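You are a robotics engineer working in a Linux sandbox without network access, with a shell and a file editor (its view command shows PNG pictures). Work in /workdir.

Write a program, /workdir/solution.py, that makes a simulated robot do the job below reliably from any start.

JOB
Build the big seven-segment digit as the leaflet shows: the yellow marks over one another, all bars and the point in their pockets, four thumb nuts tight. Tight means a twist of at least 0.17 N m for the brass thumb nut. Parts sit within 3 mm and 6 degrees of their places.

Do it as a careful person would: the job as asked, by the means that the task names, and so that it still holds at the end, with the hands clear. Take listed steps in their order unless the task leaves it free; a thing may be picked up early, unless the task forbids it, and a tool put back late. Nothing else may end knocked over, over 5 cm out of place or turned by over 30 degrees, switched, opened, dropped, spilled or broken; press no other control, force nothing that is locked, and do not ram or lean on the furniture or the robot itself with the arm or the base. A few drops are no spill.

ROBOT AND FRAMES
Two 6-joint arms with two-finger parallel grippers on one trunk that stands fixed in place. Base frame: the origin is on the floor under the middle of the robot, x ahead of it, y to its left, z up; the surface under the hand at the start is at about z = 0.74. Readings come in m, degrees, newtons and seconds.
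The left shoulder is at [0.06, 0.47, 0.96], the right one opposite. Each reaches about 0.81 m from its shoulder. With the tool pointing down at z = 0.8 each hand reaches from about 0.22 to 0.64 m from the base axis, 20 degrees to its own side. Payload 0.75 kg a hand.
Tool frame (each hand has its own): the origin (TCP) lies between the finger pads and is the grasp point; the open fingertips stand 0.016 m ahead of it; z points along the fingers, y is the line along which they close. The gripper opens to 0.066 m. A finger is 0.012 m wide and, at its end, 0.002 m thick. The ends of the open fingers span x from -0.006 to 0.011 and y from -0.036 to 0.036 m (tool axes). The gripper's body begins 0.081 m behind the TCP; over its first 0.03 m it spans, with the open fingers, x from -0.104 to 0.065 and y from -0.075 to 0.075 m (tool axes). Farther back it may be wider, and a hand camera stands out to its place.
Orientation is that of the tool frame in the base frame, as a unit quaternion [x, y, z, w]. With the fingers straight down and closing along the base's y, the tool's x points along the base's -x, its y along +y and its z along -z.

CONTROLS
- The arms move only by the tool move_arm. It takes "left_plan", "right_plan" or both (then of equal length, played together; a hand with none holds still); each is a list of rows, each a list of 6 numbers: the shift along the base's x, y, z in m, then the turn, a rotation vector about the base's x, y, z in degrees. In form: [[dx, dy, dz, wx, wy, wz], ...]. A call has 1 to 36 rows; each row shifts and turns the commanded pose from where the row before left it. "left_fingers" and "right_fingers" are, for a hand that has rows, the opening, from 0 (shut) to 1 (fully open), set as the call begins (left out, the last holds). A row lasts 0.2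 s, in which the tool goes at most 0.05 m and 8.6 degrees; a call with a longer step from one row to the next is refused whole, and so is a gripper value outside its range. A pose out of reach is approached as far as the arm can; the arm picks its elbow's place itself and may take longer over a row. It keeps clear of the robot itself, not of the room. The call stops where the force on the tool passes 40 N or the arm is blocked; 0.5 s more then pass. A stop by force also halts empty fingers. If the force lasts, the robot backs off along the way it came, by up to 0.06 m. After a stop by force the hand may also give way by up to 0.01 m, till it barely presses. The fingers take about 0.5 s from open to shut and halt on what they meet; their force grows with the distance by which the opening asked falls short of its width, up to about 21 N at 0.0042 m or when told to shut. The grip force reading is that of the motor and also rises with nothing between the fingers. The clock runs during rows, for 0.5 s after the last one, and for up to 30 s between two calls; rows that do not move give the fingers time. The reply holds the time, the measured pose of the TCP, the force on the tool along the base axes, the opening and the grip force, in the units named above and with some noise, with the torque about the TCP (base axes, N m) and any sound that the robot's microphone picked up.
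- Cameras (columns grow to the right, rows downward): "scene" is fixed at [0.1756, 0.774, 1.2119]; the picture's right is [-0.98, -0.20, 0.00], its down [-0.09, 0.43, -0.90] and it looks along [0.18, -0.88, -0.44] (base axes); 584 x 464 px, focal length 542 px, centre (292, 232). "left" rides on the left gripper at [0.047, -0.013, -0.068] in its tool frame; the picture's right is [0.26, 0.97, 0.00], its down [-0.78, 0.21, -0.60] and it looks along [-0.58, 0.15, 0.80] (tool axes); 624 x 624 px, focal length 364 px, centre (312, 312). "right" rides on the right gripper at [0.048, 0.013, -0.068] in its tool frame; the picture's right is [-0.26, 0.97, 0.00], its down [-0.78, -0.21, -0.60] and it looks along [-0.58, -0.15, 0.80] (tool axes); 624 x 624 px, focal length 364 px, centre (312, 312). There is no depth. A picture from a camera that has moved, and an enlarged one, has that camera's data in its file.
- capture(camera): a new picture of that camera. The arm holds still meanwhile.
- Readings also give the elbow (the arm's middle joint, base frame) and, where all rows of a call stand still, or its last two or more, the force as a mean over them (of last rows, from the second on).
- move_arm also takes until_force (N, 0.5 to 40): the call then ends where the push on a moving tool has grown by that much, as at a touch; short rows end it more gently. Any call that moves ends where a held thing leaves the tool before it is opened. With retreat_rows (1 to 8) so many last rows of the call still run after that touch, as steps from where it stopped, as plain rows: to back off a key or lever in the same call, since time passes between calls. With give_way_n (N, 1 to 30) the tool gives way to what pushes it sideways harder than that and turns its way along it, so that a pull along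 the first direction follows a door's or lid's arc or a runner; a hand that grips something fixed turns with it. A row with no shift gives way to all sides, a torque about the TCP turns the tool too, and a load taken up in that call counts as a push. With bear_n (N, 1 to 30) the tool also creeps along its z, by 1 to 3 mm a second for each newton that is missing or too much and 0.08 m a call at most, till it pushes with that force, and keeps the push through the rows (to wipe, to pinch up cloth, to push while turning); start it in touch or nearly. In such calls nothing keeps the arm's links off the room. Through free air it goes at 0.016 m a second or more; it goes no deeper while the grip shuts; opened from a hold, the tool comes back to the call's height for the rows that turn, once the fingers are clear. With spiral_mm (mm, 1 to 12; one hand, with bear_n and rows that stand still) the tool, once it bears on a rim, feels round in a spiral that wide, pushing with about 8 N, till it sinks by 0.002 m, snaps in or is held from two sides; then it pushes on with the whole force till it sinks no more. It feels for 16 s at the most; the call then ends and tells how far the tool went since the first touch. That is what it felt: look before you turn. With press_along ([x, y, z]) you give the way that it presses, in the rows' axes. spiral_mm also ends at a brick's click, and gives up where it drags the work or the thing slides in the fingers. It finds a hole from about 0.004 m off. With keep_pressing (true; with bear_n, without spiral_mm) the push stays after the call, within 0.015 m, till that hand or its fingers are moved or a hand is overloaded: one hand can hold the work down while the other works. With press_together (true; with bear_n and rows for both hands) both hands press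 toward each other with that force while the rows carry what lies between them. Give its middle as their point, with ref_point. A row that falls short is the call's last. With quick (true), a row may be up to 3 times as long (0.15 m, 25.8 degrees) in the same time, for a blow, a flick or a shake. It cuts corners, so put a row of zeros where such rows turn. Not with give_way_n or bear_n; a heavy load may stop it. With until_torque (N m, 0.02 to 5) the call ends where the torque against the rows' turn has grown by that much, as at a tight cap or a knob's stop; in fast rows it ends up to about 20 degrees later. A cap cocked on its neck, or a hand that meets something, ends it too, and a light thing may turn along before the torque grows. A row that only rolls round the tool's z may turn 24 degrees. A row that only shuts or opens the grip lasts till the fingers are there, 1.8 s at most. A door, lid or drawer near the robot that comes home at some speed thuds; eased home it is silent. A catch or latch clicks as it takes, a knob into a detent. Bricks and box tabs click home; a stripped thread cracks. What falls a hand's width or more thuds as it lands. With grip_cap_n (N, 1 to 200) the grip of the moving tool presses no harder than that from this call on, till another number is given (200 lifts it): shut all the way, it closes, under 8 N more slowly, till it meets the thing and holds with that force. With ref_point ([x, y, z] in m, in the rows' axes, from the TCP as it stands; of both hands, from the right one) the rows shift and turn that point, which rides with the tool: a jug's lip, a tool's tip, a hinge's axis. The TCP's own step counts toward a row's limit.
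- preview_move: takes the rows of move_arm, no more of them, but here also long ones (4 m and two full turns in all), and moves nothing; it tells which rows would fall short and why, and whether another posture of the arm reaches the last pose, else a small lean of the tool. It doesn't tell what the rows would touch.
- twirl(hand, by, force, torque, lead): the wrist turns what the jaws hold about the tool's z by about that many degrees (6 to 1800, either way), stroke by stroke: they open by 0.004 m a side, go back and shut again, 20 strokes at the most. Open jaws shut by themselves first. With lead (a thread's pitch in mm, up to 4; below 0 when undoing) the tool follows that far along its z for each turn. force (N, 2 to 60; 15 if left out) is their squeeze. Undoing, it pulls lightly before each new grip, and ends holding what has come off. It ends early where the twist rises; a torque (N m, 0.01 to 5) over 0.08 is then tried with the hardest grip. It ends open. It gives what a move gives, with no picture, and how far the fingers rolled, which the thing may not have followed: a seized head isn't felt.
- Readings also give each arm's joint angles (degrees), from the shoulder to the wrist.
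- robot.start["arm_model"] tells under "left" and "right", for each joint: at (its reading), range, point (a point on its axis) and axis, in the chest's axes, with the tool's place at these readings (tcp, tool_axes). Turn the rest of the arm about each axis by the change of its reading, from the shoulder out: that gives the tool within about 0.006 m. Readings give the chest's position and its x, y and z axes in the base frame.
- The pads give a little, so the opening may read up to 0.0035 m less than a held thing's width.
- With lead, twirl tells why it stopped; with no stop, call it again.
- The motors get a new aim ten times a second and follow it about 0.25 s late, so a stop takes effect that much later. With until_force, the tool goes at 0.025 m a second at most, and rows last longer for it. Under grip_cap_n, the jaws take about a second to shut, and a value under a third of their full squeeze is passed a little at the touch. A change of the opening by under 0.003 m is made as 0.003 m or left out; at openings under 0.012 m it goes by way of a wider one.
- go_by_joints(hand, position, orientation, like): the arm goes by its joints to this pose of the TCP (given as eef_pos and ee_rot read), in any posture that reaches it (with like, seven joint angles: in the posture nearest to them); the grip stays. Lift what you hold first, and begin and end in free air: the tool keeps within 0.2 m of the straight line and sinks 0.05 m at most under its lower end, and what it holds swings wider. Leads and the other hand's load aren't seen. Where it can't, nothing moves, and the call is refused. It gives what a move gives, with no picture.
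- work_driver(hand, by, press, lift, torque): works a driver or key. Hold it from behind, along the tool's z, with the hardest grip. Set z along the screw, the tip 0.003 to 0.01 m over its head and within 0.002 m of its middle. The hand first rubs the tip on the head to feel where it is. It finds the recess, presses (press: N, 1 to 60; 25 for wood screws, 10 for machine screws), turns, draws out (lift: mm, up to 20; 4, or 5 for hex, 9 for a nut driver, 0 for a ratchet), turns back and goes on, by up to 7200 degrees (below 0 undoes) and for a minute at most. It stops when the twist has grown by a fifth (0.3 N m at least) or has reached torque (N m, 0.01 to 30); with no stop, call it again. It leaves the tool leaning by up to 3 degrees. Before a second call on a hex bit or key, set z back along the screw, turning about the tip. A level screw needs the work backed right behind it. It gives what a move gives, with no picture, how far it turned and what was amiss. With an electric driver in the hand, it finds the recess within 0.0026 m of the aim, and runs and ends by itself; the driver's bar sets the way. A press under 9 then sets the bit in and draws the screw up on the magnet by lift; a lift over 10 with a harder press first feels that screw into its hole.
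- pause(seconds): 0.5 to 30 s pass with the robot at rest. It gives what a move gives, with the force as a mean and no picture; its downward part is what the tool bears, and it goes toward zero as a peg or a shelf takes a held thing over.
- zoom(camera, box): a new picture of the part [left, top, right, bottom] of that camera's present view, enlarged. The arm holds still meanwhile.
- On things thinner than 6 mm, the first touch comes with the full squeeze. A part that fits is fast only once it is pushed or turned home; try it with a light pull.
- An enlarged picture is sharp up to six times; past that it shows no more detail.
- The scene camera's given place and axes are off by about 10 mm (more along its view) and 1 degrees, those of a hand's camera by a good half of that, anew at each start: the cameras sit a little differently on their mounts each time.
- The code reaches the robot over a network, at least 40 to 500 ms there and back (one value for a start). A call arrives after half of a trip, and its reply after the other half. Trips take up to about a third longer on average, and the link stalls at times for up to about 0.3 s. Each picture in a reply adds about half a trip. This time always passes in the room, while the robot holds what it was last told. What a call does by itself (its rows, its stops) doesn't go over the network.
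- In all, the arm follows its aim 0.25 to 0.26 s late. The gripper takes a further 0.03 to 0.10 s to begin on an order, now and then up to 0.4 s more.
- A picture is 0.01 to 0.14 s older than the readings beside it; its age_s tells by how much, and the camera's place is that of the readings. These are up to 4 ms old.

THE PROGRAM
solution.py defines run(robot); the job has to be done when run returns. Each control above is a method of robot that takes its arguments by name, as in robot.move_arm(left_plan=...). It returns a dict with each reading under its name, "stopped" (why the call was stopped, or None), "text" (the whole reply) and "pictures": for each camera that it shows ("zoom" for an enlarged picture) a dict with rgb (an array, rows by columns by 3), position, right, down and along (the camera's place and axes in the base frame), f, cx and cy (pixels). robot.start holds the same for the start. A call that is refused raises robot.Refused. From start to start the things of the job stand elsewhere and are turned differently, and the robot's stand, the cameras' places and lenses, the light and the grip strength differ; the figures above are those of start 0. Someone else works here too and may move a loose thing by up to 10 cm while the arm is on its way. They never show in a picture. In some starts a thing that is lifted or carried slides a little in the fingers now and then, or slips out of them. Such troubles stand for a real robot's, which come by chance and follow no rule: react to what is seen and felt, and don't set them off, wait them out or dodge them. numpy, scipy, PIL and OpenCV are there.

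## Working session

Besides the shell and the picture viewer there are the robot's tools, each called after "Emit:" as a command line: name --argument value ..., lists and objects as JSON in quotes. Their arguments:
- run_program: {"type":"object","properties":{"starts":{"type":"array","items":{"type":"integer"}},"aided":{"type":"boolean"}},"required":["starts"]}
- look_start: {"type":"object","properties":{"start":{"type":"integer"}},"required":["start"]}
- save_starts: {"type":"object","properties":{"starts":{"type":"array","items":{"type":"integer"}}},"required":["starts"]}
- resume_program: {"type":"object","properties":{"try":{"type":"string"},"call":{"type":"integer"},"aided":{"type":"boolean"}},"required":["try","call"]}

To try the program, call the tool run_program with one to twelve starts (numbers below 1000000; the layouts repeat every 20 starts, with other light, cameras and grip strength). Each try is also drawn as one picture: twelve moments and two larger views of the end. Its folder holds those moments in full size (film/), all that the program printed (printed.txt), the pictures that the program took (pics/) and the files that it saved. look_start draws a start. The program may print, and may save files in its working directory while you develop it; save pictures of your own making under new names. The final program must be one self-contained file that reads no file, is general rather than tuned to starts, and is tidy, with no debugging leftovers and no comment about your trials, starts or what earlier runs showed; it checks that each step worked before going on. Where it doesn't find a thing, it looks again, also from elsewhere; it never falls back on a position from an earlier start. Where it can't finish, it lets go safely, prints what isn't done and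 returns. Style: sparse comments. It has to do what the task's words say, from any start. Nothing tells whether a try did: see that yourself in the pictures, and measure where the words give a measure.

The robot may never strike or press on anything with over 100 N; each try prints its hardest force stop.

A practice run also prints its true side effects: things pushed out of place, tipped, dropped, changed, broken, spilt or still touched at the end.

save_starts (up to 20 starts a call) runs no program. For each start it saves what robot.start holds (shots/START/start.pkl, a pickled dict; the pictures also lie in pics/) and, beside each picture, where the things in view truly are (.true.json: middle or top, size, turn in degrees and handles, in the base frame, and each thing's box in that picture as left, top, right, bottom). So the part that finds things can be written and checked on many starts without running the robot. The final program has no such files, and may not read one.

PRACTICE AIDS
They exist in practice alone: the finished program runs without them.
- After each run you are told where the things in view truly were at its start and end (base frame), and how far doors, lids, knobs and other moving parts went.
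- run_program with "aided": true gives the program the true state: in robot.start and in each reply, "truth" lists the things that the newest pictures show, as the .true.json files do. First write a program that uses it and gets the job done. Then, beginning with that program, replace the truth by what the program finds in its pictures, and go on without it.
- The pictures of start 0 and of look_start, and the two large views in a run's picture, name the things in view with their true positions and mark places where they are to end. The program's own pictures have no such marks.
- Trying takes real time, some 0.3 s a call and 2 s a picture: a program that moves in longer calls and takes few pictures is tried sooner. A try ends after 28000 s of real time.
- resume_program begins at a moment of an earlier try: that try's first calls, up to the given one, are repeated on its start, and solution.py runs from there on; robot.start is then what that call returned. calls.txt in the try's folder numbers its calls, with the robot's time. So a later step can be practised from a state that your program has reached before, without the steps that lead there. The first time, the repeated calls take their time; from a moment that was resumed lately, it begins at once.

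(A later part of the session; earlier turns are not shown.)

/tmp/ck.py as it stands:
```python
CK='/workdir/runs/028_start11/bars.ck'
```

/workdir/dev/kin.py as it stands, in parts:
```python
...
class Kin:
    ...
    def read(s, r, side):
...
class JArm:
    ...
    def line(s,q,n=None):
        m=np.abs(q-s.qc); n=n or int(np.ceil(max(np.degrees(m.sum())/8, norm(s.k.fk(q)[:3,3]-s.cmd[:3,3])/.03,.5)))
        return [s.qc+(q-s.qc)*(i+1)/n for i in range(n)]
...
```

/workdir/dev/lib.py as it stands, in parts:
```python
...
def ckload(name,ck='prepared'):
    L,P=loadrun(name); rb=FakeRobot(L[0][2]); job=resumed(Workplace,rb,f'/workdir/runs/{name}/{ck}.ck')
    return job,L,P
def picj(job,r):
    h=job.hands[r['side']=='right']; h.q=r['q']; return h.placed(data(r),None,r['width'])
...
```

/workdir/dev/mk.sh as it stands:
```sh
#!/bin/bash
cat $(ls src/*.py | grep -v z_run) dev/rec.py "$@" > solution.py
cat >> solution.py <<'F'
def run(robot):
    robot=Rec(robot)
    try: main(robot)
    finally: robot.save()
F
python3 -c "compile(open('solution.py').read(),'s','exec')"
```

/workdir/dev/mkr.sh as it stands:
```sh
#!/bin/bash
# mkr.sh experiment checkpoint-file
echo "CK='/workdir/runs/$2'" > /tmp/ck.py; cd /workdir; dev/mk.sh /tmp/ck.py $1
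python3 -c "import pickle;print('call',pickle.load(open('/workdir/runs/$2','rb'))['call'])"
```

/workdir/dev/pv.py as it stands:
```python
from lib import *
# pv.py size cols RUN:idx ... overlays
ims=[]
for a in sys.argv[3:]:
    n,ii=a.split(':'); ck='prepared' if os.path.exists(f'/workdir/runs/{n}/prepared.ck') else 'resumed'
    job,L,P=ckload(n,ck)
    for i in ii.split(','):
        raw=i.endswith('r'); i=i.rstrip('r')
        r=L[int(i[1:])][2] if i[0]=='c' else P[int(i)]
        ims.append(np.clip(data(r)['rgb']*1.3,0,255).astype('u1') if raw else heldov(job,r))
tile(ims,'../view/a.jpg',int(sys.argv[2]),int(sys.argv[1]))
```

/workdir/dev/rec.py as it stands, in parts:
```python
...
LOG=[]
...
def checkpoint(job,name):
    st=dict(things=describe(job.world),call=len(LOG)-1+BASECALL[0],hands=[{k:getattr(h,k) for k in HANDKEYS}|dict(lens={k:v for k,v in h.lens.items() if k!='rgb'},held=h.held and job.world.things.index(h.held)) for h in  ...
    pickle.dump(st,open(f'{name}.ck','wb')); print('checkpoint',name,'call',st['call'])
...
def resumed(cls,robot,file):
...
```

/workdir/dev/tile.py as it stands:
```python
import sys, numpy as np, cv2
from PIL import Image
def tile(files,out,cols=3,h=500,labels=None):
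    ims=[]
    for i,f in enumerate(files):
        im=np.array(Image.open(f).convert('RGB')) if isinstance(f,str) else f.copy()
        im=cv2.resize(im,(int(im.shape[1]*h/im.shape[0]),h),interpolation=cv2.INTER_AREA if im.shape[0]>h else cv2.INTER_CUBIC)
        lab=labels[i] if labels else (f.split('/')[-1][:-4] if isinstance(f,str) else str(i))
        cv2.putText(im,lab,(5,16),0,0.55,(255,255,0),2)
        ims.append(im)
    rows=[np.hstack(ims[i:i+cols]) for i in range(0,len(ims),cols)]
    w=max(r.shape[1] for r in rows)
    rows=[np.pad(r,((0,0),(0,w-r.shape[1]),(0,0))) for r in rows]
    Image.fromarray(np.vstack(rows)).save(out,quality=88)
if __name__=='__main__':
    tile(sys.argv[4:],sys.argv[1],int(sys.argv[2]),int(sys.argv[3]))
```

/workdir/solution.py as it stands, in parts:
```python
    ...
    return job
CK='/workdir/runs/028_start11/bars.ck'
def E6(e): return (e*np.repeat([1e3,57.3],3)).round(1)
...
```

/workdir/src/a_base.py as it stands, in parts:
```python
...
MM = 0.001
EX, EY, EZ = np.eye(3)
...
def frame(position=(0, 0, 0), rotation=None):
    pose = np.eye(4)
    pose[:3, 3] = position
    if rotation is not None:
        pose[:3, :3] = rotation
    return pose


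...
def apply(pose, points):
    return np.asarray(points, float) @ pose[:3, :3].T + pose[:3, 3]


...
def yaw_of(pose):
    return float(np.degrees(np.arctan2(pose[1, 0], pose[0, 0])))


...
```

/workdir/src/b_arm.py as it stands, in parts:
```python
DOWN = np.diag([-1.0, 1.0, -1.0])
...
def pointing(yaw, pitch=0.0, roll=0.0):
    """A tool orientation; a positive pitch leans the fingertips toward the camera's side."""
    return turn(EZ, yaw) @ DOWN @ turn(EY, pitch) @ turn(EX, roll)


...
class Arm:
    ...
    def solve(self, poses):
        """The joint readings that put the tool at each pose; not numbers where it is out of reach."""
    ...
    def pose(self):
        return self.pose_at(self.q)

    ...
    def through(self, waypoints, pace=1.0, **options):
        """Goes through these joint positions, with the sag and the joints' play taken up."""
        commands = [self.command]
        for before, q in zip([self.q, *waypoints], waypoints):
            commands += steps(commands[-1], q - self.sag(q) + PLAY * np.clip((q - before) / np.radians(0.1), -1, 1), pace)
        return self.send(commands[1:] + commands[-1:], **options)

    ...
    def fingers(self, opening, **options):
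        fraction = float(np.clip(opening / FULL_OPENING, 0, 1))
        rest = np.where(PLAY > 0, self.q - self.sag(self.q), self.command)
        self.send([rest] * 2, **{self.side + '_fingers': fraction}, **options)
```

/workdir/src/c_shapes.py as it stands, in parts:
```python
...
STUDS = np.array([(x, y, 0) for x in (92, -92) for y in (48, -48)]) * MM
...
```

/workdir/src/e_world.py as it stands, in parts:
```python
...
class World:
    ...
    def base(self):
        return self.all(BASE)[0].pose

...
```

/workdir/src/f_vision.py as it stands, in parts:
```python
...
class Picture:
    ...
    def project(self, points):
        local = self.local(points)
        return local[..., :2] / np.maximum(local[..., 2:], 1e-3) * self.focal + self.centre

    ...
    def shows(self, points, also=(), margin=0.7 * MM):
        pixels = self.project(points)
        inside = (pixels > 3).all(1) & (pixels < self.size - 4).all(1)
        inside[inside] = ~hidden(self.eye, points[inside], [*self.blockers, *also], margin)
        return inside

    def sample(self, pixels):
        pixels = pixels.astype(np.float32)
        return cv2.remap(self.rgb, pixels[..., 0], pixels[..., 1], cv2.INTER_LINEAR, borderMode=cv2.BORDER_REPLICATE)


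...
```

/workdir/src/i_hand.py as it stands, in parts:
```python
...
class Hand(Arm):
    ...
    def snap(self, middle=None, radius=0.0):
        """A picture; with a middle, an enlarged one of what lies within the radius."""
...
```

```bash
cd /workdir && cat runs/029*/printed.txt
```

```text
plan True left 0.0 0 0.024100000000000003 pick nut left s0.92 [-0.4  0.1  0.2  0.5 -0.3 -0.3] err [ 0.1 -0.4  0.9 -0.2 -0.5 -0.1] w23.0
  grip s0.88 n79 [ 0.8  0.3 -1.2 -0.4  0.3  0.2] refl s0.86 n165 [ 0.2  0.8  0.2  0.2 -0.2  0.1]
True [-0.4 -0.2 -3.4 -0.6 -0.  -0.3]
checkpoint nut_over call 568
False [-0.4  0.7  4.8  0.1  0.4  0.6] [-3.8  4.6 11. ] 27
  grip s0.97 n83 [ 0.2 -0.1 -0.3  0.1  0.4 -1.8] [ 0.3 -0.8 -4.5 -0.1 -0.   1.1] [55.82 35.72 82.23 -1.42 59.6  22.9 ]
checkpoint nut_on call 571
time: 1200.1
left_eef_pos: [0.3371, 0.064, 0.8116]
left_ee_r ... .01, -0.02]
right_gripper_width: 0.0235
right_grasp_force: 0.0
right_joint angles: [5.8, -27.9, 0.0, 128.4, 0.2, 81.5, 6.4]
right_elbow: [-0.027, -0.479, 1.2532]
chest position: [-0.0001, 0.0001, 0.9598]
chest axes: [[1.0, 0.0, 0.0], [0.0, 1.0, 0.0], [0.0, 0.0, 1.0]]
fingers rolled: 335.0
strokes: 5
[   2.     0.4   21.9    0.2   -0.1 -176.6] 0.066
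{'name': 'brass thumb nut', 'centre': [0.343, 0.068, 0.816], 'size': [0.025, 0.025, 0.015], 'yaw': 35.0, 'tilt': 0, 'foot_top_z': [0.808, 0.823]}
time: 1276.7
left_eef_pos: [0.3426, 0.0601, 0.8087]
left_ee_ ... -0.02, 0.0]
right_gripper_width: 0.0235
right_grasp_force: 0.0
right_joint angles: [5.8, -27.9, 0.0, 128.4, 0.2, 81.5, 6.4]
right_elbow: [-0.027, -0.479, 1.2532]
chest position: [-0.0001, 0.0001, 0.9598]
chest axes: [[1.0, 0.0, 0.0], [0.0, 1.0, 0.0], [0.0, 0.0, 1.0]]
fingers rolled: 315.0
strokes: 3
[  -3.6    4.1   24.8    0.5    0.3 -179.7] 0.0659
{'name': 'brass thumb nut', 'centre': [0.343, 0.068, 0.815], 'size': [0.025, 0.025, 0.015], 'yaw': 83.0, 'tilt': 0, 'foot_top_z': [0.808, 0.823]}
time: 1342.4
left_eef_pos: [0.3407, 0.0599, 0.8118]
left_ee_ ... .02, -0.02]
right_gripper_width: 0.0235
right_grasp_force: 0.1
right_joint angles: [5.8, -27.9, 0.0, 128.4, 0.2, 81.5, 6.4]
right_elbow: [-0.027, -0.479, 1.2532]
chest position: [-0.0001, 0.0001, 0.9598]
chest axes: [[1.0, 0.0, 0.0], [0.0, 1.0, 0.0], [0.0, 0.0, 1.0]]
fingers rolled: 243.0
strokes: 4
[-0.6  0.9 21.6 -0.9  0.5 63.3] 0.0659
{'name': 'brass thumb nut', 'centre': [0.343, 0.068, 0.814], 'size': [0.025, 0.025, 0.015], 'yaw': 156.0, 'tilt': 0, 'foot_top_z': [0.807, 0.822]}
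time: 1429.2
left_eef_pos: [0.3428, 0.0602, 0.8081]
left_ee_ ... 0.03, 0.02]
right_gripper_width: 0.0235
right_grasp_force: 0.1
right_joint angles: [5.8, -27.9, 0.0, 128.4, 0.2, 81.5, 6.4]
right_elbow: [-0.027, -0.479, 1.2532]
chest position: [-0.0001, 0.0001, 0.9598]
chest axes: [[1.0, 0.0, 0.0], [0.0, 1.0, 0.0], [0.0, 0.0, 1.0]]
fingers rolled: 292.0
strokes: 7
[  -3.1    4.2   25.3   -0.4    1.2 -161.7] 0.0655
{'name': 'brass thumb nut', 'centre': [0.343, 0.068, 0.813], 'size': [0.025, 0.025, 0.015], 'yaw': -158.0, 'tilt': 0, 'foot_top_z': [0.806, 0.821]}
```

```bash
cd /workdir/dev && python3 - <<'E'
from lib import *
job,L,P=ckload('029_start11','resumed')
for i,(n,k,r) in enumerate(L):
    for t in r.get('truth',[]):
        if 'bar' in t['name'] and abs(t['centre'][0]-.463)<.01 and abs(t['centre'][1]+.01)<.01: print(i,t['centre'],t['tilt']);
for n,k,r in L:
    if n=='twirl': print([l for l in r['text'].split('\n') if not l.startswith(('right','chest'))],r['stopped'])
E
python3 pv.py 500 3 029_start11:2r,3r,4r,5r,6r,-1r
```

```text
0 [0.463, -0.011, 0.799] 46
1 [0.463, -0.011, 0.799] 46
2 [0.463, -0.011, 0.799] 46
3 [0.463, -0.011, 0.799] 46
4 [0.463, -0.011, 0.799] 46
5 [0.463, -0.011, 0.799] 46
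6 [0.463, -0.011, 0.799] 46
7 [0.463, -0.011, 0.799] 46
8 [0.463, -0.011, 0.799] 46
9 [0.463, -0.011, 0.799] 46
10 [0.463, -0.011, 0.799] 46
11 [0.463, -0.011, 0.799] 46
12 [0.463, -0.011, 0.799] 46
13 [0.463, -0.011, 0.799] 46
14 [0.463, -0.011, 0.799] 46
15 [0.463, -0.011, 0.799] 46
16 [0.463, -0.011, 0.799] 46
17 [0.463, -0.011, 0.799] 46
18 [0.463, -0.011, 0.799] 46
19 [0.463, -0.011, 0.799] 46
20 [0.463, -0.011, 0.799] 46
21 [0.463, -0.011, 0.799] 46
22 [0.463, -0.011, 0.799] 46
23 [0.463, -0.011, 0.799] 46
24 [0.463, -0.011, 0.799] 46
25 [0.463, -0.011, 0.799] 46
26 [0.463, -0.011, 0.799] 46
27 [0.463, -0.011, 0.799] 46
28 [0.463, -0.011, 0.799] 46
29 [0.463, -0.011, 0.799] 46
30 [0.463, -0.011, 0.799] 46
31 [0.463, -0.011, 0.799] 46
32 [0.463, -0.011, 0.799] 46
33 [0.463, -0.011, 0.799] 46
34 [0.463, -0.012, 0.799] 46
35 [0.463, -0.012, 0.799] 46
['time: 1200.1', 'left_eef_pos: [0.3371, 0.064, 0.8116]', 'left_ee_rot: [0.949, -0.313, 0.022, 0.002]', 'left_force: [1.9, -2.9, -0.2]', 'left_mean force: [1.68, -3.09, 0.1]', 'left_torque: [0.07, 0.02, 0.02]', 'left_gripper_width: 0.066', 'left_grasp_force: 0.0', 'left_joint angles: [56.2, 36.7, 0.0, 84.2, -1.6, 57.0, -159.4]', 'left_elbow: [0.186, 0.2812, 1.165]', 'fingers rolled: 335.0', 'strokes: 5'] None
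['time: 1276.7', 'left_eef_pos: [0.3426, 0.0601, 0.8087]', 'left_ee_rot: [0.958, -0.286, 0.023, 0.0]', 'left_force: [-2.0, 1.9, 1.6]', 'left_mean force: [-1.81, 2.82, 0.9]', 'left_torque: [0.05, -0.01, 0.01]', 'left_gripper_width: 0.0659', 'left_grasp_force: 0.1', 'left_joint angles: [56.1, 38.1, 0.0, 82.2, -2.0, 57.7, -156.2]', 'left_elbow: [0.1892, 0.2779, 1.1589]', 'fingers rolled: 315.0', 'strokes: 3'] None
['time: 1342.4', 'left_eef_pos: [0.3407, 0.0599, 0.8118]', 'left_ee_rot: [0.745, 0.667, 0.014, 0.02]', 'left_force: [2.3, -2.2, 0.5]', 'left_mean force: [1.4, -2.64, 0.36]', 'left_torque: [0.04, 0.02, 0.04]', 'left_gripper_width: 0.0659', 'left_grasp_force: 0.1', 'left_joint angles: [56.4, 37.6, 0.0, 82.4, -2.3, 58.0, -38.7]', 'left_elbow: [0.187, 0.278, 1.1611]', 'fingers rolled: 243.0', 'strokes: 4'] None
['time: 1429.2', 'left_eef_pos: [0.3428, 0.0602, 0.8081]', 'left_ee_rot: [0.901, -0.433, 0.017, -0.007]', 'left_force: [-0.8, 1.4, -0.8]', 'left_mean force: [-1.06, 1.44, -0.49]', 'left_torque: [-0.01, -0.04, 0.01]', 'left_gripper_width: 0.0655', 'left_grasp_force: 0.0', 'left_joint angles: [56.1, 38.6, 0.0, 81.3, -2.0, 58.8, -174.2]', 'left_elbow: [0.1899, 0.2759, 1.157]', 'fingers rolled: 292.0', 'strokes: 7'] None
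```

View /workdir/view/a.jpg

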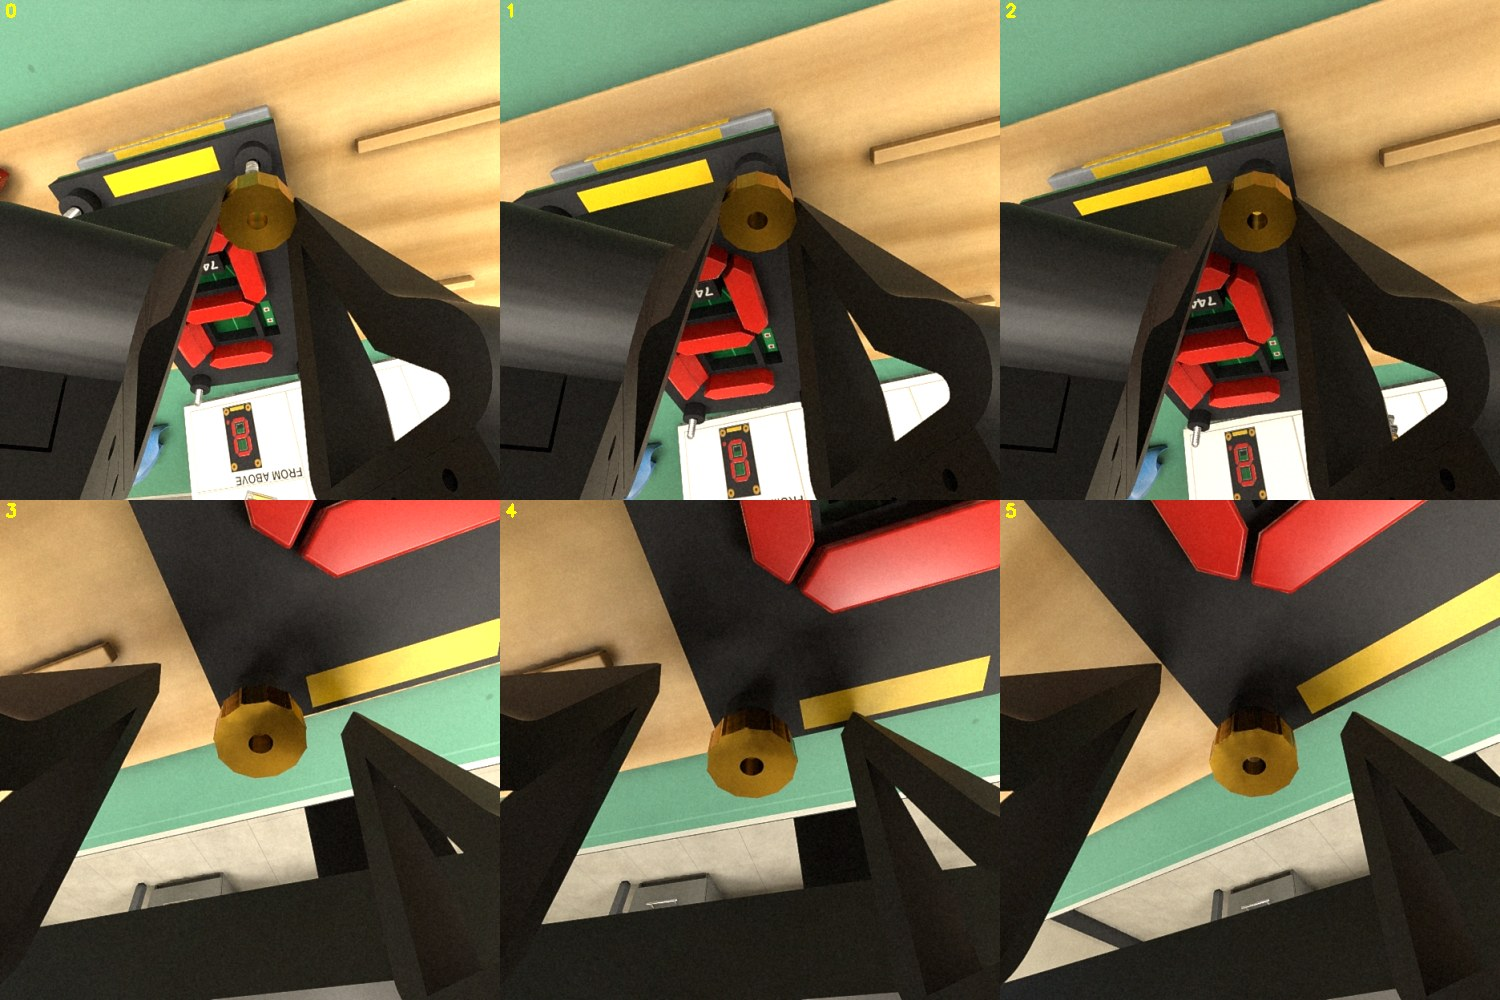

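```bash
cd /workdir
cat > dev/x16.py <<'E'
def E6(e): return (e*np.repeat([1e3,57.3],3)).round(1)
def nuttruth(h):
    h.snap()
    return [(x['centre'],x['yaw'],x['tilt']) for x in LOG[-1][2]['truth'] if 'nut' in x['name'] and x['centre'][2]>.78]
def main(robot):
    job=resumed(Carrier,robot,CK); W=job.world; h=job.hands[0]
    h.fingers(.04); h.held=None
    def path(z,a,b,lead=0):
        ys=np.linspace(a,b,1+int(abs(b-a)/7)+1)
        return h.solve(np.array([W.base@frame(STUDS[2]+EZ*(z+.0095+lead*(y-a)/360),pointing(y))@frame(-EZ*.0135) for y in ys]))
    ys=np.arange(-180,181,30); print([(y,np.degrees(path(.06,y,y)[0][5]).round()) for y in ys])
    y0=yaw_of(h.pose@frame(rotation=DOWN))-np.degrees(h.q[5])*0
    q6=np.degrees(h.q[5]); print(y0,q6)
    hi=y0+(120-q6); lo=hi-240; z=.0612
    print(np.degrees(path(z,hi,lo)[[0,-1]]))
    h.through(list(path(z,y0,hi)))
    print(nuttruth(h))
    for k in range(9):
        h.fingers(0)
        out=[]
        for a in np.arange(hi,lo+1,-240 if k<5 else -20):
            b=a-(240 if k<5 else 20)
            h.through(list(path(z,a,b,.0015))[1:]); z=max(z-.0015*(a-b)/360,.0545)
            out.append(f'{h.torque[2]:.2f}/{np.degrees(h.q-h.command)[5]:.1f}/{h.width*1e3:.1f}')
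            if 'sound' in LOG[-1][2]['text']: print(LOG[-1][2]['text'][-200:])
        print(k,*out,h.stopped,nuttruth(h))
        h.fingers(.04)
        h.through(list(path(z,lo,hi))[1:])
        if k==4: checkpoint(job,'nut5')
E
dev/mkr.sh dev/x16.py 029_start11/nut_on.ck
```

```text
call 571
```

Emit:
resume_program --try "029_start11" --call 571 --aided true

```text
start 11: the program ran to its end; ended at 1362 s after 104 calls; force stops 0; side effects: none; picture: runs/030_start11/film.png
truly, at the start (base frame, m): green lamp board middle [0.435, 0.175, 0.765], turned -90.0 degrees; black reflector middle [0.435, -0.135, 0.759], turned -90.0 degrees; red decimal point middle [0.485, -0.241, 0.76], turned 119.0 degrees; red segment bar middle [0.345, -0.245, 0.76], turned -90.0 degrees; red segment bar middle [0.345, -0.32, 0.76], turned -90.0 degrees; red segment bar middle [0.397, -0.245, 0.76], turned -90.0 degrees; red segment bar middle [0.39, -0.335, 0.76], turned 1.0 degrees; red segment bar middle [0.449, -0.245, 0.76], turned -90.0 degrees; red segment bar middle [0.449, -0.32, 0.76], turned -90.0 degrees; red segment bar middle [0.534, -0.254, 0.76], turned -145.0 degrees; white spacer middle [0.498, 0.396, 0.759], turned 91.0 degrees; white spacer middle [0.459, 0.415, 0.75], turned 26.0 degrees; white spacer middle [0.393, 0.409, 0.75], turned -162.0 degrees; white spacer middle [0.519, 0.282, 0.759], turned 90.0 degrees; brass thumb nut middle [0.342, 0.408, 0.751], turned -59.0 degrees; brass thumb nut middle [0.4, 0.291, 0.756], turned -7.0 degrees
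truly, at the end (base frame, m): green lamp board middle [0.434, 0.021, 0.789], turned -90.0 degrees; black reflector middle [0.435, 0.021, 0.793], turned -90.0 degrees; red decimal point middle [0.379, -0.027, 0.794], turned 118.0 degrees; red segment bar middle [0.378, 0.02, 0.794], turned -90.0 degrees; red segment bar middle [0.407, 0.049, 0.794], turned 0.0 degrees; red segment bar middle [0.434, 0.02, 0.794], turned -90.0 degrees; red segment bar middle [0.406, -0.007, 0.794], turned 0.0 degrees; red segment bar middle [0.49, 0.02, 0.794], turned -90.0 degrees; red segment bar middle [0.462, -0.011, 0.799], turned 180.0 degrees; red segment bar middle [0.329, -0.115, 0.76], turned -60.0 degrees; brass thumb nut middle [0.343, 0.068, 0.811], turned 0.0 degrees; brass thumb nut middle [0.342, 0.314, 0.756], turned 36.0 degrees; brass thumb nut middle [0.519, 0.35, 0.756], turned 90.0 degrees; digit base middle [0.435, 0.02, 0.783], turned -90.0 degrees; digit kit board middle [0.435, 0.02, 0.748], turned -90.0 degrees; big digit leaflet middle [0.725, 0.112, 0.873], turned -81.0 degrees
[(np.int64(-180), np.float64(-126.0)), (np.int64(-150), np.float64(-96.0)), (np.int64(-120), np.float64(-66.0)), (np.int64(-90), np.float64(-36.0)), (np.int64(-60), np.float64(-6.0)), (np.int64(-30), np.float64(24.0)), (np.int64(0), np.float64(54.0)), (np.int64(30), np.float64(84.0)), (np.int64(60), np.float64(114.0)), (np.int64(90), np.float64(144.0)), (np.int64(120), np.float64(nan)), (np.int64(150), np.float64(-156.0)), (np.int64(180), np.float64(-126.0))]
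-30.714597908216263 22.815495439949288
[[  55.97   35.19   82.72   -1.65   59.87  120.09]
 [  55.97   35.19   82.72   -1.65   59.87 -119.91]]
[([0.343, 0.068, 0.817], -10.0, 0)]
0 0.09/0.5/22.2 None [([0.343, 0.068, 0.816], 117.0, 0)]
1 0.01/0.1/23.6 None [([0.343, 0.068, 0.815], -122.0, 0)]
2 0.06/0.4/23.5 None [([0.343, 0.068, 0.815], -3.0, 0)]
3 0.04/0.3/22.1 None [([0.343, 0.068, 0.814], 118.0, 0)]
4 0.11/0.6/23.6 None [([0.343, 0.068, 0.813], -121.0, 0)]
checkpoint nut5 call 608
5 0.04/0.1/23.6 0.07/0.6/23.6 0.10/0.5/23.6 0.04/-0.0/23.6 0.06/0.1/23.6 0.07/0.6/23.6 0.09/0.6/23.6 0.06/0.5/23.5 0.07/0.8/23.5 0.09/0.5/23.5 0.03/0.2/23.5 0.09/0.5/23.5 None [([0.343, 0.068, 0.813], -2.0, 0)]
6 0.04/0.1/22.1 0.04/0.4/22.1 0.05/0.3/22.1 0.10/0.3/22.1 0.06/0.4/22.1 0.08/0.3/22.1 0.05/0.4/22.1 0.06/0.5/22.1 0.06/0.4/22.1 0.08/0.6/22.1 0.08/0.4/22.1 0.06/0.1/22.1 None [([0.343, 0.068, 0.812], 119.0, 0)]
7 0.01/0.4/23.6 0.08/0.6/23.6 0.04/0.2/23.6 0.09/0.5/23.6 0.09/0.4/23.6 0.01/0.5/23.6 0.09/0.8/23.6 0.05/0.4/23.6 0.09/0.8/23.6 0.09/0.3/23.5 0.05/0.4/23.5 0.06/0.3/23.5 None [([0.343, 0.068, 0.811], -119.0, 0)]
8 0.08/0.4/23.6 0.10/0.3/23.6 0.12/0.3/23.6 0.07/0.2/23.6 0.08/0.4/23.6 0.07/0.1/23.6 0.07/0.2/23.6 0.04/0.5/23.6 0.06/0.4/23.6 0.03/0.4/23.6 0.08/0.5/23.6 0.09/0.4/23.6 None [([0.343, 0.068, 0.811], 0.0, 0)]
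```

```bash
cd /workdir && cat runs/030*/printed.txt
```

```text
[(np.int64(-180), np.float64(-126.0)), (np.int64(-150), np.float64(-96.0)), (np.int64(-120), np.float64(-66.0)), (np.int64(-90), np.float64(-36.0)), (np.int64(-60), np.float64(-6.0)), (np.int64(-30), np.float64(24.0)), (np.int64(0), np.float64(54.0)), (np.int64(30), np.float64(84.0)), (np.int64(60), np.float64(114.0)), (np.int64(90), np.float64(144.0)), (np.int64(120), np.float64(nan)), (np.int64(150), np.float64(-156.0)), (np.int64(180), np.float64(-126.0))]
-30.714597908216263 22.815495439949288
[[  55.97   35.19   82.72   -1.65   59.87  120.09]
 [  55.97   35.19   82.72   -1.65   59.87 -119.91]]
[([0.343, 0.068, 0.817], -10.0, 0)]
0 0.09/0.5/22.2 None [([0.343, 0.068, 0.816], 117.0, 0)]
1 0.01/0.1/23.6 None [([0.343, 0.068, 0.815], -122.0, 0)]
2 0.06/0.4/23.5 None [([0.343, 0.068, 0.815], -3.0, 0)]
3 0.04/0.3/22.1 None [([0.343, 0.068, 0.814], 118.0, 0)]
4 0.11/0.6/23.6 None [([0.343, 0.068, 0.813], -121.0, 0)]
checkpoint nut5 call 608
5 0.04/0.1/23.6 0.07/0.6/23.6 0.10/0.5/23.6 0.04/-0.0/23.6 0.06/0.1/23.6 0.07/0.6/23.6 0.09/0.6/23.6 0.06/0.5/23.5 0.07/0.8/23.5 0.09/0.5/23.5 0.03/0.2/23.5 0.09/0.5/23.5 None [([0.343, 0.068, 0.813], -2.0, 0)]
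6 0.04/0.1/22.1 0.04/0.4/22.1 0.05/0.3/22.1 0.10/0.3/22.1 0.06/0.4/22.1 0.08/0.3/22.1 0.05/0.4/22.1 0.06/0.5/22.1 0.06/0.4/22.1 0.08/0.6/22.1 0.08/0.4/22.1 0.06/0.1/22.1 None [([0.343, 0.068, 0.812], 119.0, 0)]
7 0.01/0.4/23.6 0.08/0.6/23.6 0.04/0.2/23.6 0.09/0.5/23.6 0.09/0.4/23.6 0.01/0.5/23.6 0.09/0.8/23.6 0.05/0.4/23.6 0.09/0.8/23.6 0.09/0.3/23.5 0.05/0.4/23.5 0.06/0.3/23.5 None [([0.343, 0.068, 0.811], -119.0, 0)]
8 0.08/0.4/23.6 0.10/0.3/23.6 0.12/0.3/23.6 0.07/0.2/23.6 0.08/0.4/23.6 0.07/0.1/23.6 0.07/0.2/23.6 0.04/0.5/23.6 0.06/0.4/23.6 0.03/0.4/23.6 0.08/0.5/23.6 0.09/0.4/23.6 None [([0.343, 0.068, 0.811], 0.0, 0)]
```

```bash
cd /workdir && python3 - <<'E'
s=open('dev/x16.py').read()
s=s.replace("range(9)","range(12)").replace("-240 if k<5 else -20","-240 if k<9 else -8").replace("240 if k<5 else 20","240 if k<9 else 8").replace("z,a,b,.0015","z,a,b,.001").replace("z-.0015*","z-.001*").replace("    ys=np.arange(-180,181,30); print([(y,np.degrees(path(.06,y,y)[0][5]).round()) for y in ys])\n","").replace("        if k==4: checkpoint(job,'nut5')\n","").replace("        print(k,","        if k>7: print(k,")
open('dev/x16.py','w').write(s)
E
dev/mkr.sh dev/x16.py 029_start11/nut_on.ck
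```

```text
call 571
```

Emit:
resume_program --try "029_start11" --call 571 --aided true

```text
start 11: the program ran to its end; ended at 1484 s after 162 calls; force stops 0; side effects: bd nut is still touched; picture: runs/031_start11/film.png
truly, at the start (base frame, m): green lamp board middle [0.435, 0.175, 0.765], turned -90.0 degrees; black reflector middle [0.435, -0.135, 0.759], turned -90.0 degrees; red decimal point middle [0.485, -0.241, 0.76], turned 119.0 degrees; red segment bar middle [0.345, -0.245, 0.76], turned -90.0 degrees; red segment bar middle [0.345, -0.32, 0.76], turned -90.0 degrees; red segment bar middle [0.397, -0.245, 0.76], turned -90.0 degrees; red segment bar middle [0.39, -0.335, 0.76], turned 1.0 degrees; red segment bar middle [0.449, -0.245, 0.76], turned -90.0 degrees; red segment bar middle [0.449, -0.32, 0.76], turned -90.0 degrees; red segment bar middle [0.534, -0.254, 0.76], turned -145.0 degrees; white spacer middle [0.498, 0.396, 0.759], turned 91.0 degrees; white spacer middle [0.459, 0.415, 0.75], turned 26.0 degrees; white spacer middle [0.393, 0.409, 0.75], turned -162.0 degrees; white spacer middle [0.519, 0.282, 0.759], turned 90.0 degrees; brass thumb nut middle [0.342, 0.408, 0.751], turned -59.0 degrees; brass thumb nut middle [0.4, 0.291, 0.756], turned -7.0 degrees
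truly, at the end (base frame, m): green lamp board middle [0.447, -0.01, 0.789], turned -89.0 degrees; black reflector middle [0.447, -0.01, 0.793], turned -89.0 degrees; red decimal point middle [0.392, -0.058, 0.794], turned 119.0 degrees; red segment bar middle [0.391, -0.01, 0.794], turned -89.0 degrees; red segment bar middle [0.418, 0.018, 0.794], turned 1.0 degrees; red segment bar middle [0.447, -0.01, 0.794], turned -89.0 degrees; red segment bar middle [0.419, -0.038, 0.794], turned 1.0 degrees; red segment bar middle [0.503, -0.009, 0.794], turned -89.0 degrees; red segment bar middle [0.475, -0.041, 0.799], turned -179.0 degrees; red segment bar middle [0.343, -0.147, 0.76], turned -60.0 degrees; brass thumb nut middle [0.355, 0.036, 0.811], turned -32.0 degrees; brass thumb nut middle [0.35, 0.282, 0.756], turned 37.0 degrees; brass thumb nut middle [0.527, 0.321, 0.756], turned 91.0 degrees; digit base middle [0.447, -0.011, 0.783], turned -89.0 degrees; digit kit board middle [0.447, -0.01, 0.748], turned -89.0 degrees; big digit leaflet middle [0.725, 0.112, 0.873], turned -81.0 degrees
-30.71469136531819 22.81544089626734
[[  55.97   35.19   82.72   -1.65   59.87  120.09]
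 [  55.97   35.19   82.72   -1.65   59.87 -119.91]]
[([0.343, 0.068, 0.817], -10.0, 0)]
8 0.02/0.5/23.4 None [([0.343, 0.069, 0.811], 15.0, 0)]
9 0.07/0.5/23.6 0.14/0.6/23.6 0.19/0.6/23.6 0.25/0.6/23.6 0.34/1.1/23.6 0.28/0.4/23.8 0.10/0.3/23.4 0.11/0.4/22.3 0.26/0.6/22.1 0.46/1.0/22.3 0.41/1.0/22.8 0.14/0.5/22.7 0.13/0.8/21.5 0.32/0.9/20.6 0.20/0.4/17.7 -0.01/0.2/12.9 0.02/0.0/0.0 0.06/0.4/0.0 0.02/0.2/0.0 0.01/0.3/0.0 0.05/0.4/0.0 0.05/0.2/0.0 0.00/0.2/0.0 0.03/0.5/0.0 0.07/0.6/0.0 0.04/0.6/0.0 0.03/0.7/0.0 0.01/0.2/0.0 -0.03/-0.0/0.0 0.00/0.1/0.0 None [([0.346, 0.063, 0.811], -33.0, 0)]
10 0.03/-0.4/0.0 0.07/0.6/0.0 0.04/-0.1/0.0 0.00/-0.0/0.0 0.03/0.0/0.0 0.03/0.1/0.0 0.08/0.4/0.0 0.03/0.0/0.0 0.08/0.3/0.0 0.04/0.2/0.0 0.00/0.1/0.0 0.04/0.3/0.0 -0.01/0.2/0.0 0.10/0.5/0.0 0.04/0.1/0.0 0.06/0.5/0.0 0.05/0.6/0.0 0.11/0.8/0.0 0.05/0.9/0.0 0.00/0.6/0.0 0.05/0.6/0.0 0.01/0.4/0.0 0.08/0.8/0.0 0.04/0.5/0.0 0.05/0.3/0.0 0.06/0.6/0.0 0.00/0.1/0.0 0.04/0.1/0.0 0.03/0.3/0.0 0.01/0.6/0.0 None [([0.351, 0.045, 0.811], -32.0, 0)]
11 0.02/-0.1/0.0 0.07/-0.2/0.0 0.05/0.4/0.0 0.04/0.3/0.0 0.03/0.5/0.0 0.03/0.0/0.0 0.03/0.0/0.0 0.07/0.5/0.0 0.01/0.6/0.0 0.07/0.3/0.0 0.06/0.4/0.0 0.04/0.4/0.0 0.05/0.4/0.0 0.00/0.2/0.0 0.08/0.7/0.0 0.03/0.4/0.0 0.07/0.9/0.0 0.01/0.3/0.0 0.08/0.8/0.0 0.02/0.4/0.0 0.03/0.4/0.0 0.08/0.7/0.0 0.03/0.3/0.0 0.03/0.5/0.0 0.01/0.5/0.0 0.04/0.3/0.0 0.02/0.6/0.0 0.02/0.5/0.0 0.05/0.1/0.0 0.06/0.4/0.0 None [([0.354, 0.038, 0.811], -32.0, 0)]
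```

```bash
cd /workdir
cd dev && python3 - <<'E'
from lib import *
job,L,P=ckload('028_start11','resumed')
W=job.world
# ortho views
ims=[]
def ortho(p,z,x0,x1,y0,y1,s=3):
    X,Y=np.meshgrid(np.arange(x0,x1,1/s),np.arange(y1,y0,-1/s)); pts=apply(W.base,np.stack([X,Y,X*0+z],-1)*MM)
    im=p.sample(p.project(pts)).clip(0,255).astype('u1')
    for x in range(x0,x1,20): cv2.line(im,((x-x0)*s,0),((x-x0)*s,8),(0,0,255)); cv2.putText(im,str(x),((x-x0)*s,20),0,.35,(0,0,255))
    for y in range(y0,y1,20): cv2.line(im,(0,(y1-y)*s),(8,(y1-y)*s),(0,0,255)); cv2.putText(im,str(y),(10,(y1-y)*s),0,.35,(0,0,255))
    return im
job2,L2,P2=ckload('027_start11','resumed')
for i,r in enumerate(P2):
    p=picj(job2,r); print(i,p.shows(apply(W.base,np.array([(-75,110,8),(-75,200,8),(75,110,8),(75,200,8)])*MM)).astype(int),end=' ')
for i,r in enumerate(P):
    p=picj(job,r); print(i,p.shows(apply(W.base,np.array([(-75,110,8),(-75,200,8),(75,110,8),(75,200,8),(68,-340,0)])*MM)).astype(int),end=' ')
job3,L3,P3=ckload('029_start11','resumed')
ims=[ortho(picj(job3,P3[2]),8,-120,120,80,240),ortho(picj(job2,P2[11]),8,-120,120,80,240),ortho(picj(job2,P2[12]),8,-120,120,80,240),ortho(picj(job,P[14]),8,-120,120,80,240)]
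tile(ims,'../view/a.jpg',2,480)
E
```

```text
0 [1 1 0 0] 1 [1 1 1 1] 2 [1 1 0 0] 3 [1 0 0 0] 4 [1 1 0 0] 5 [1 1 0 0] 6 [1 1 0 0] 7 [1 1 0 0] 8 [1 1 0 0] 9 [1 1 0 0] 10 [1 1 0 0] 11 [1 1 0 0] 12 [0 0 0 0] 13 [0 0 0 0] 14 [0 0 0 0] 15 [0 0 0 0] 16 [0 0 0 0] 17 [0 0 0 0] 18 [0 0 0 0] 19 [0 0 0 0] 20 [0 0 0 0] 21 [0 0 0 0] 22 [0 0 0 0] 23 [0 0 0 0] 0 [0 0 0 0 0] 1 [0 0 0 0 0] 2 [1 0 1 0 0] 3 [1 0 1 0 0] 4 [0 0 0 0 0] 5 [0 0 0 0 0] 6 [1 0 0 0 0] 7 [1 0 0 0 0] 8 [0 0 0 0 0] 9 [0 0 0 0 0] 10 [0 0 0 0 0] 11 [0 0 0 0 0] 12 [0 0 0 0 1] 13 [0 0 0 0 0] 14 [0 0 0 0 0] 15 [0 0 0 0 0] 16 [0 0 0 0 1] 17 [0 0 0 0 0] 18 [0 0 1 0 0] 19 [0 0 1 0 0] 20 [0 0 0 0 0] 21 [0 0 0 0 0] 22 [0 1 1 0 0] 23 [0 0 1 0 0] 24 [0 0 0 0 0] 25 [0 0 0 0 0] 26 [1 0 0 0 0] 27 [1 0 0 0 0] 28 [0 0 0 0 0] 29 [0 0 0 0 0] 30 [0 0 0 0 0] 31 [0 0 0 0 0] 
```

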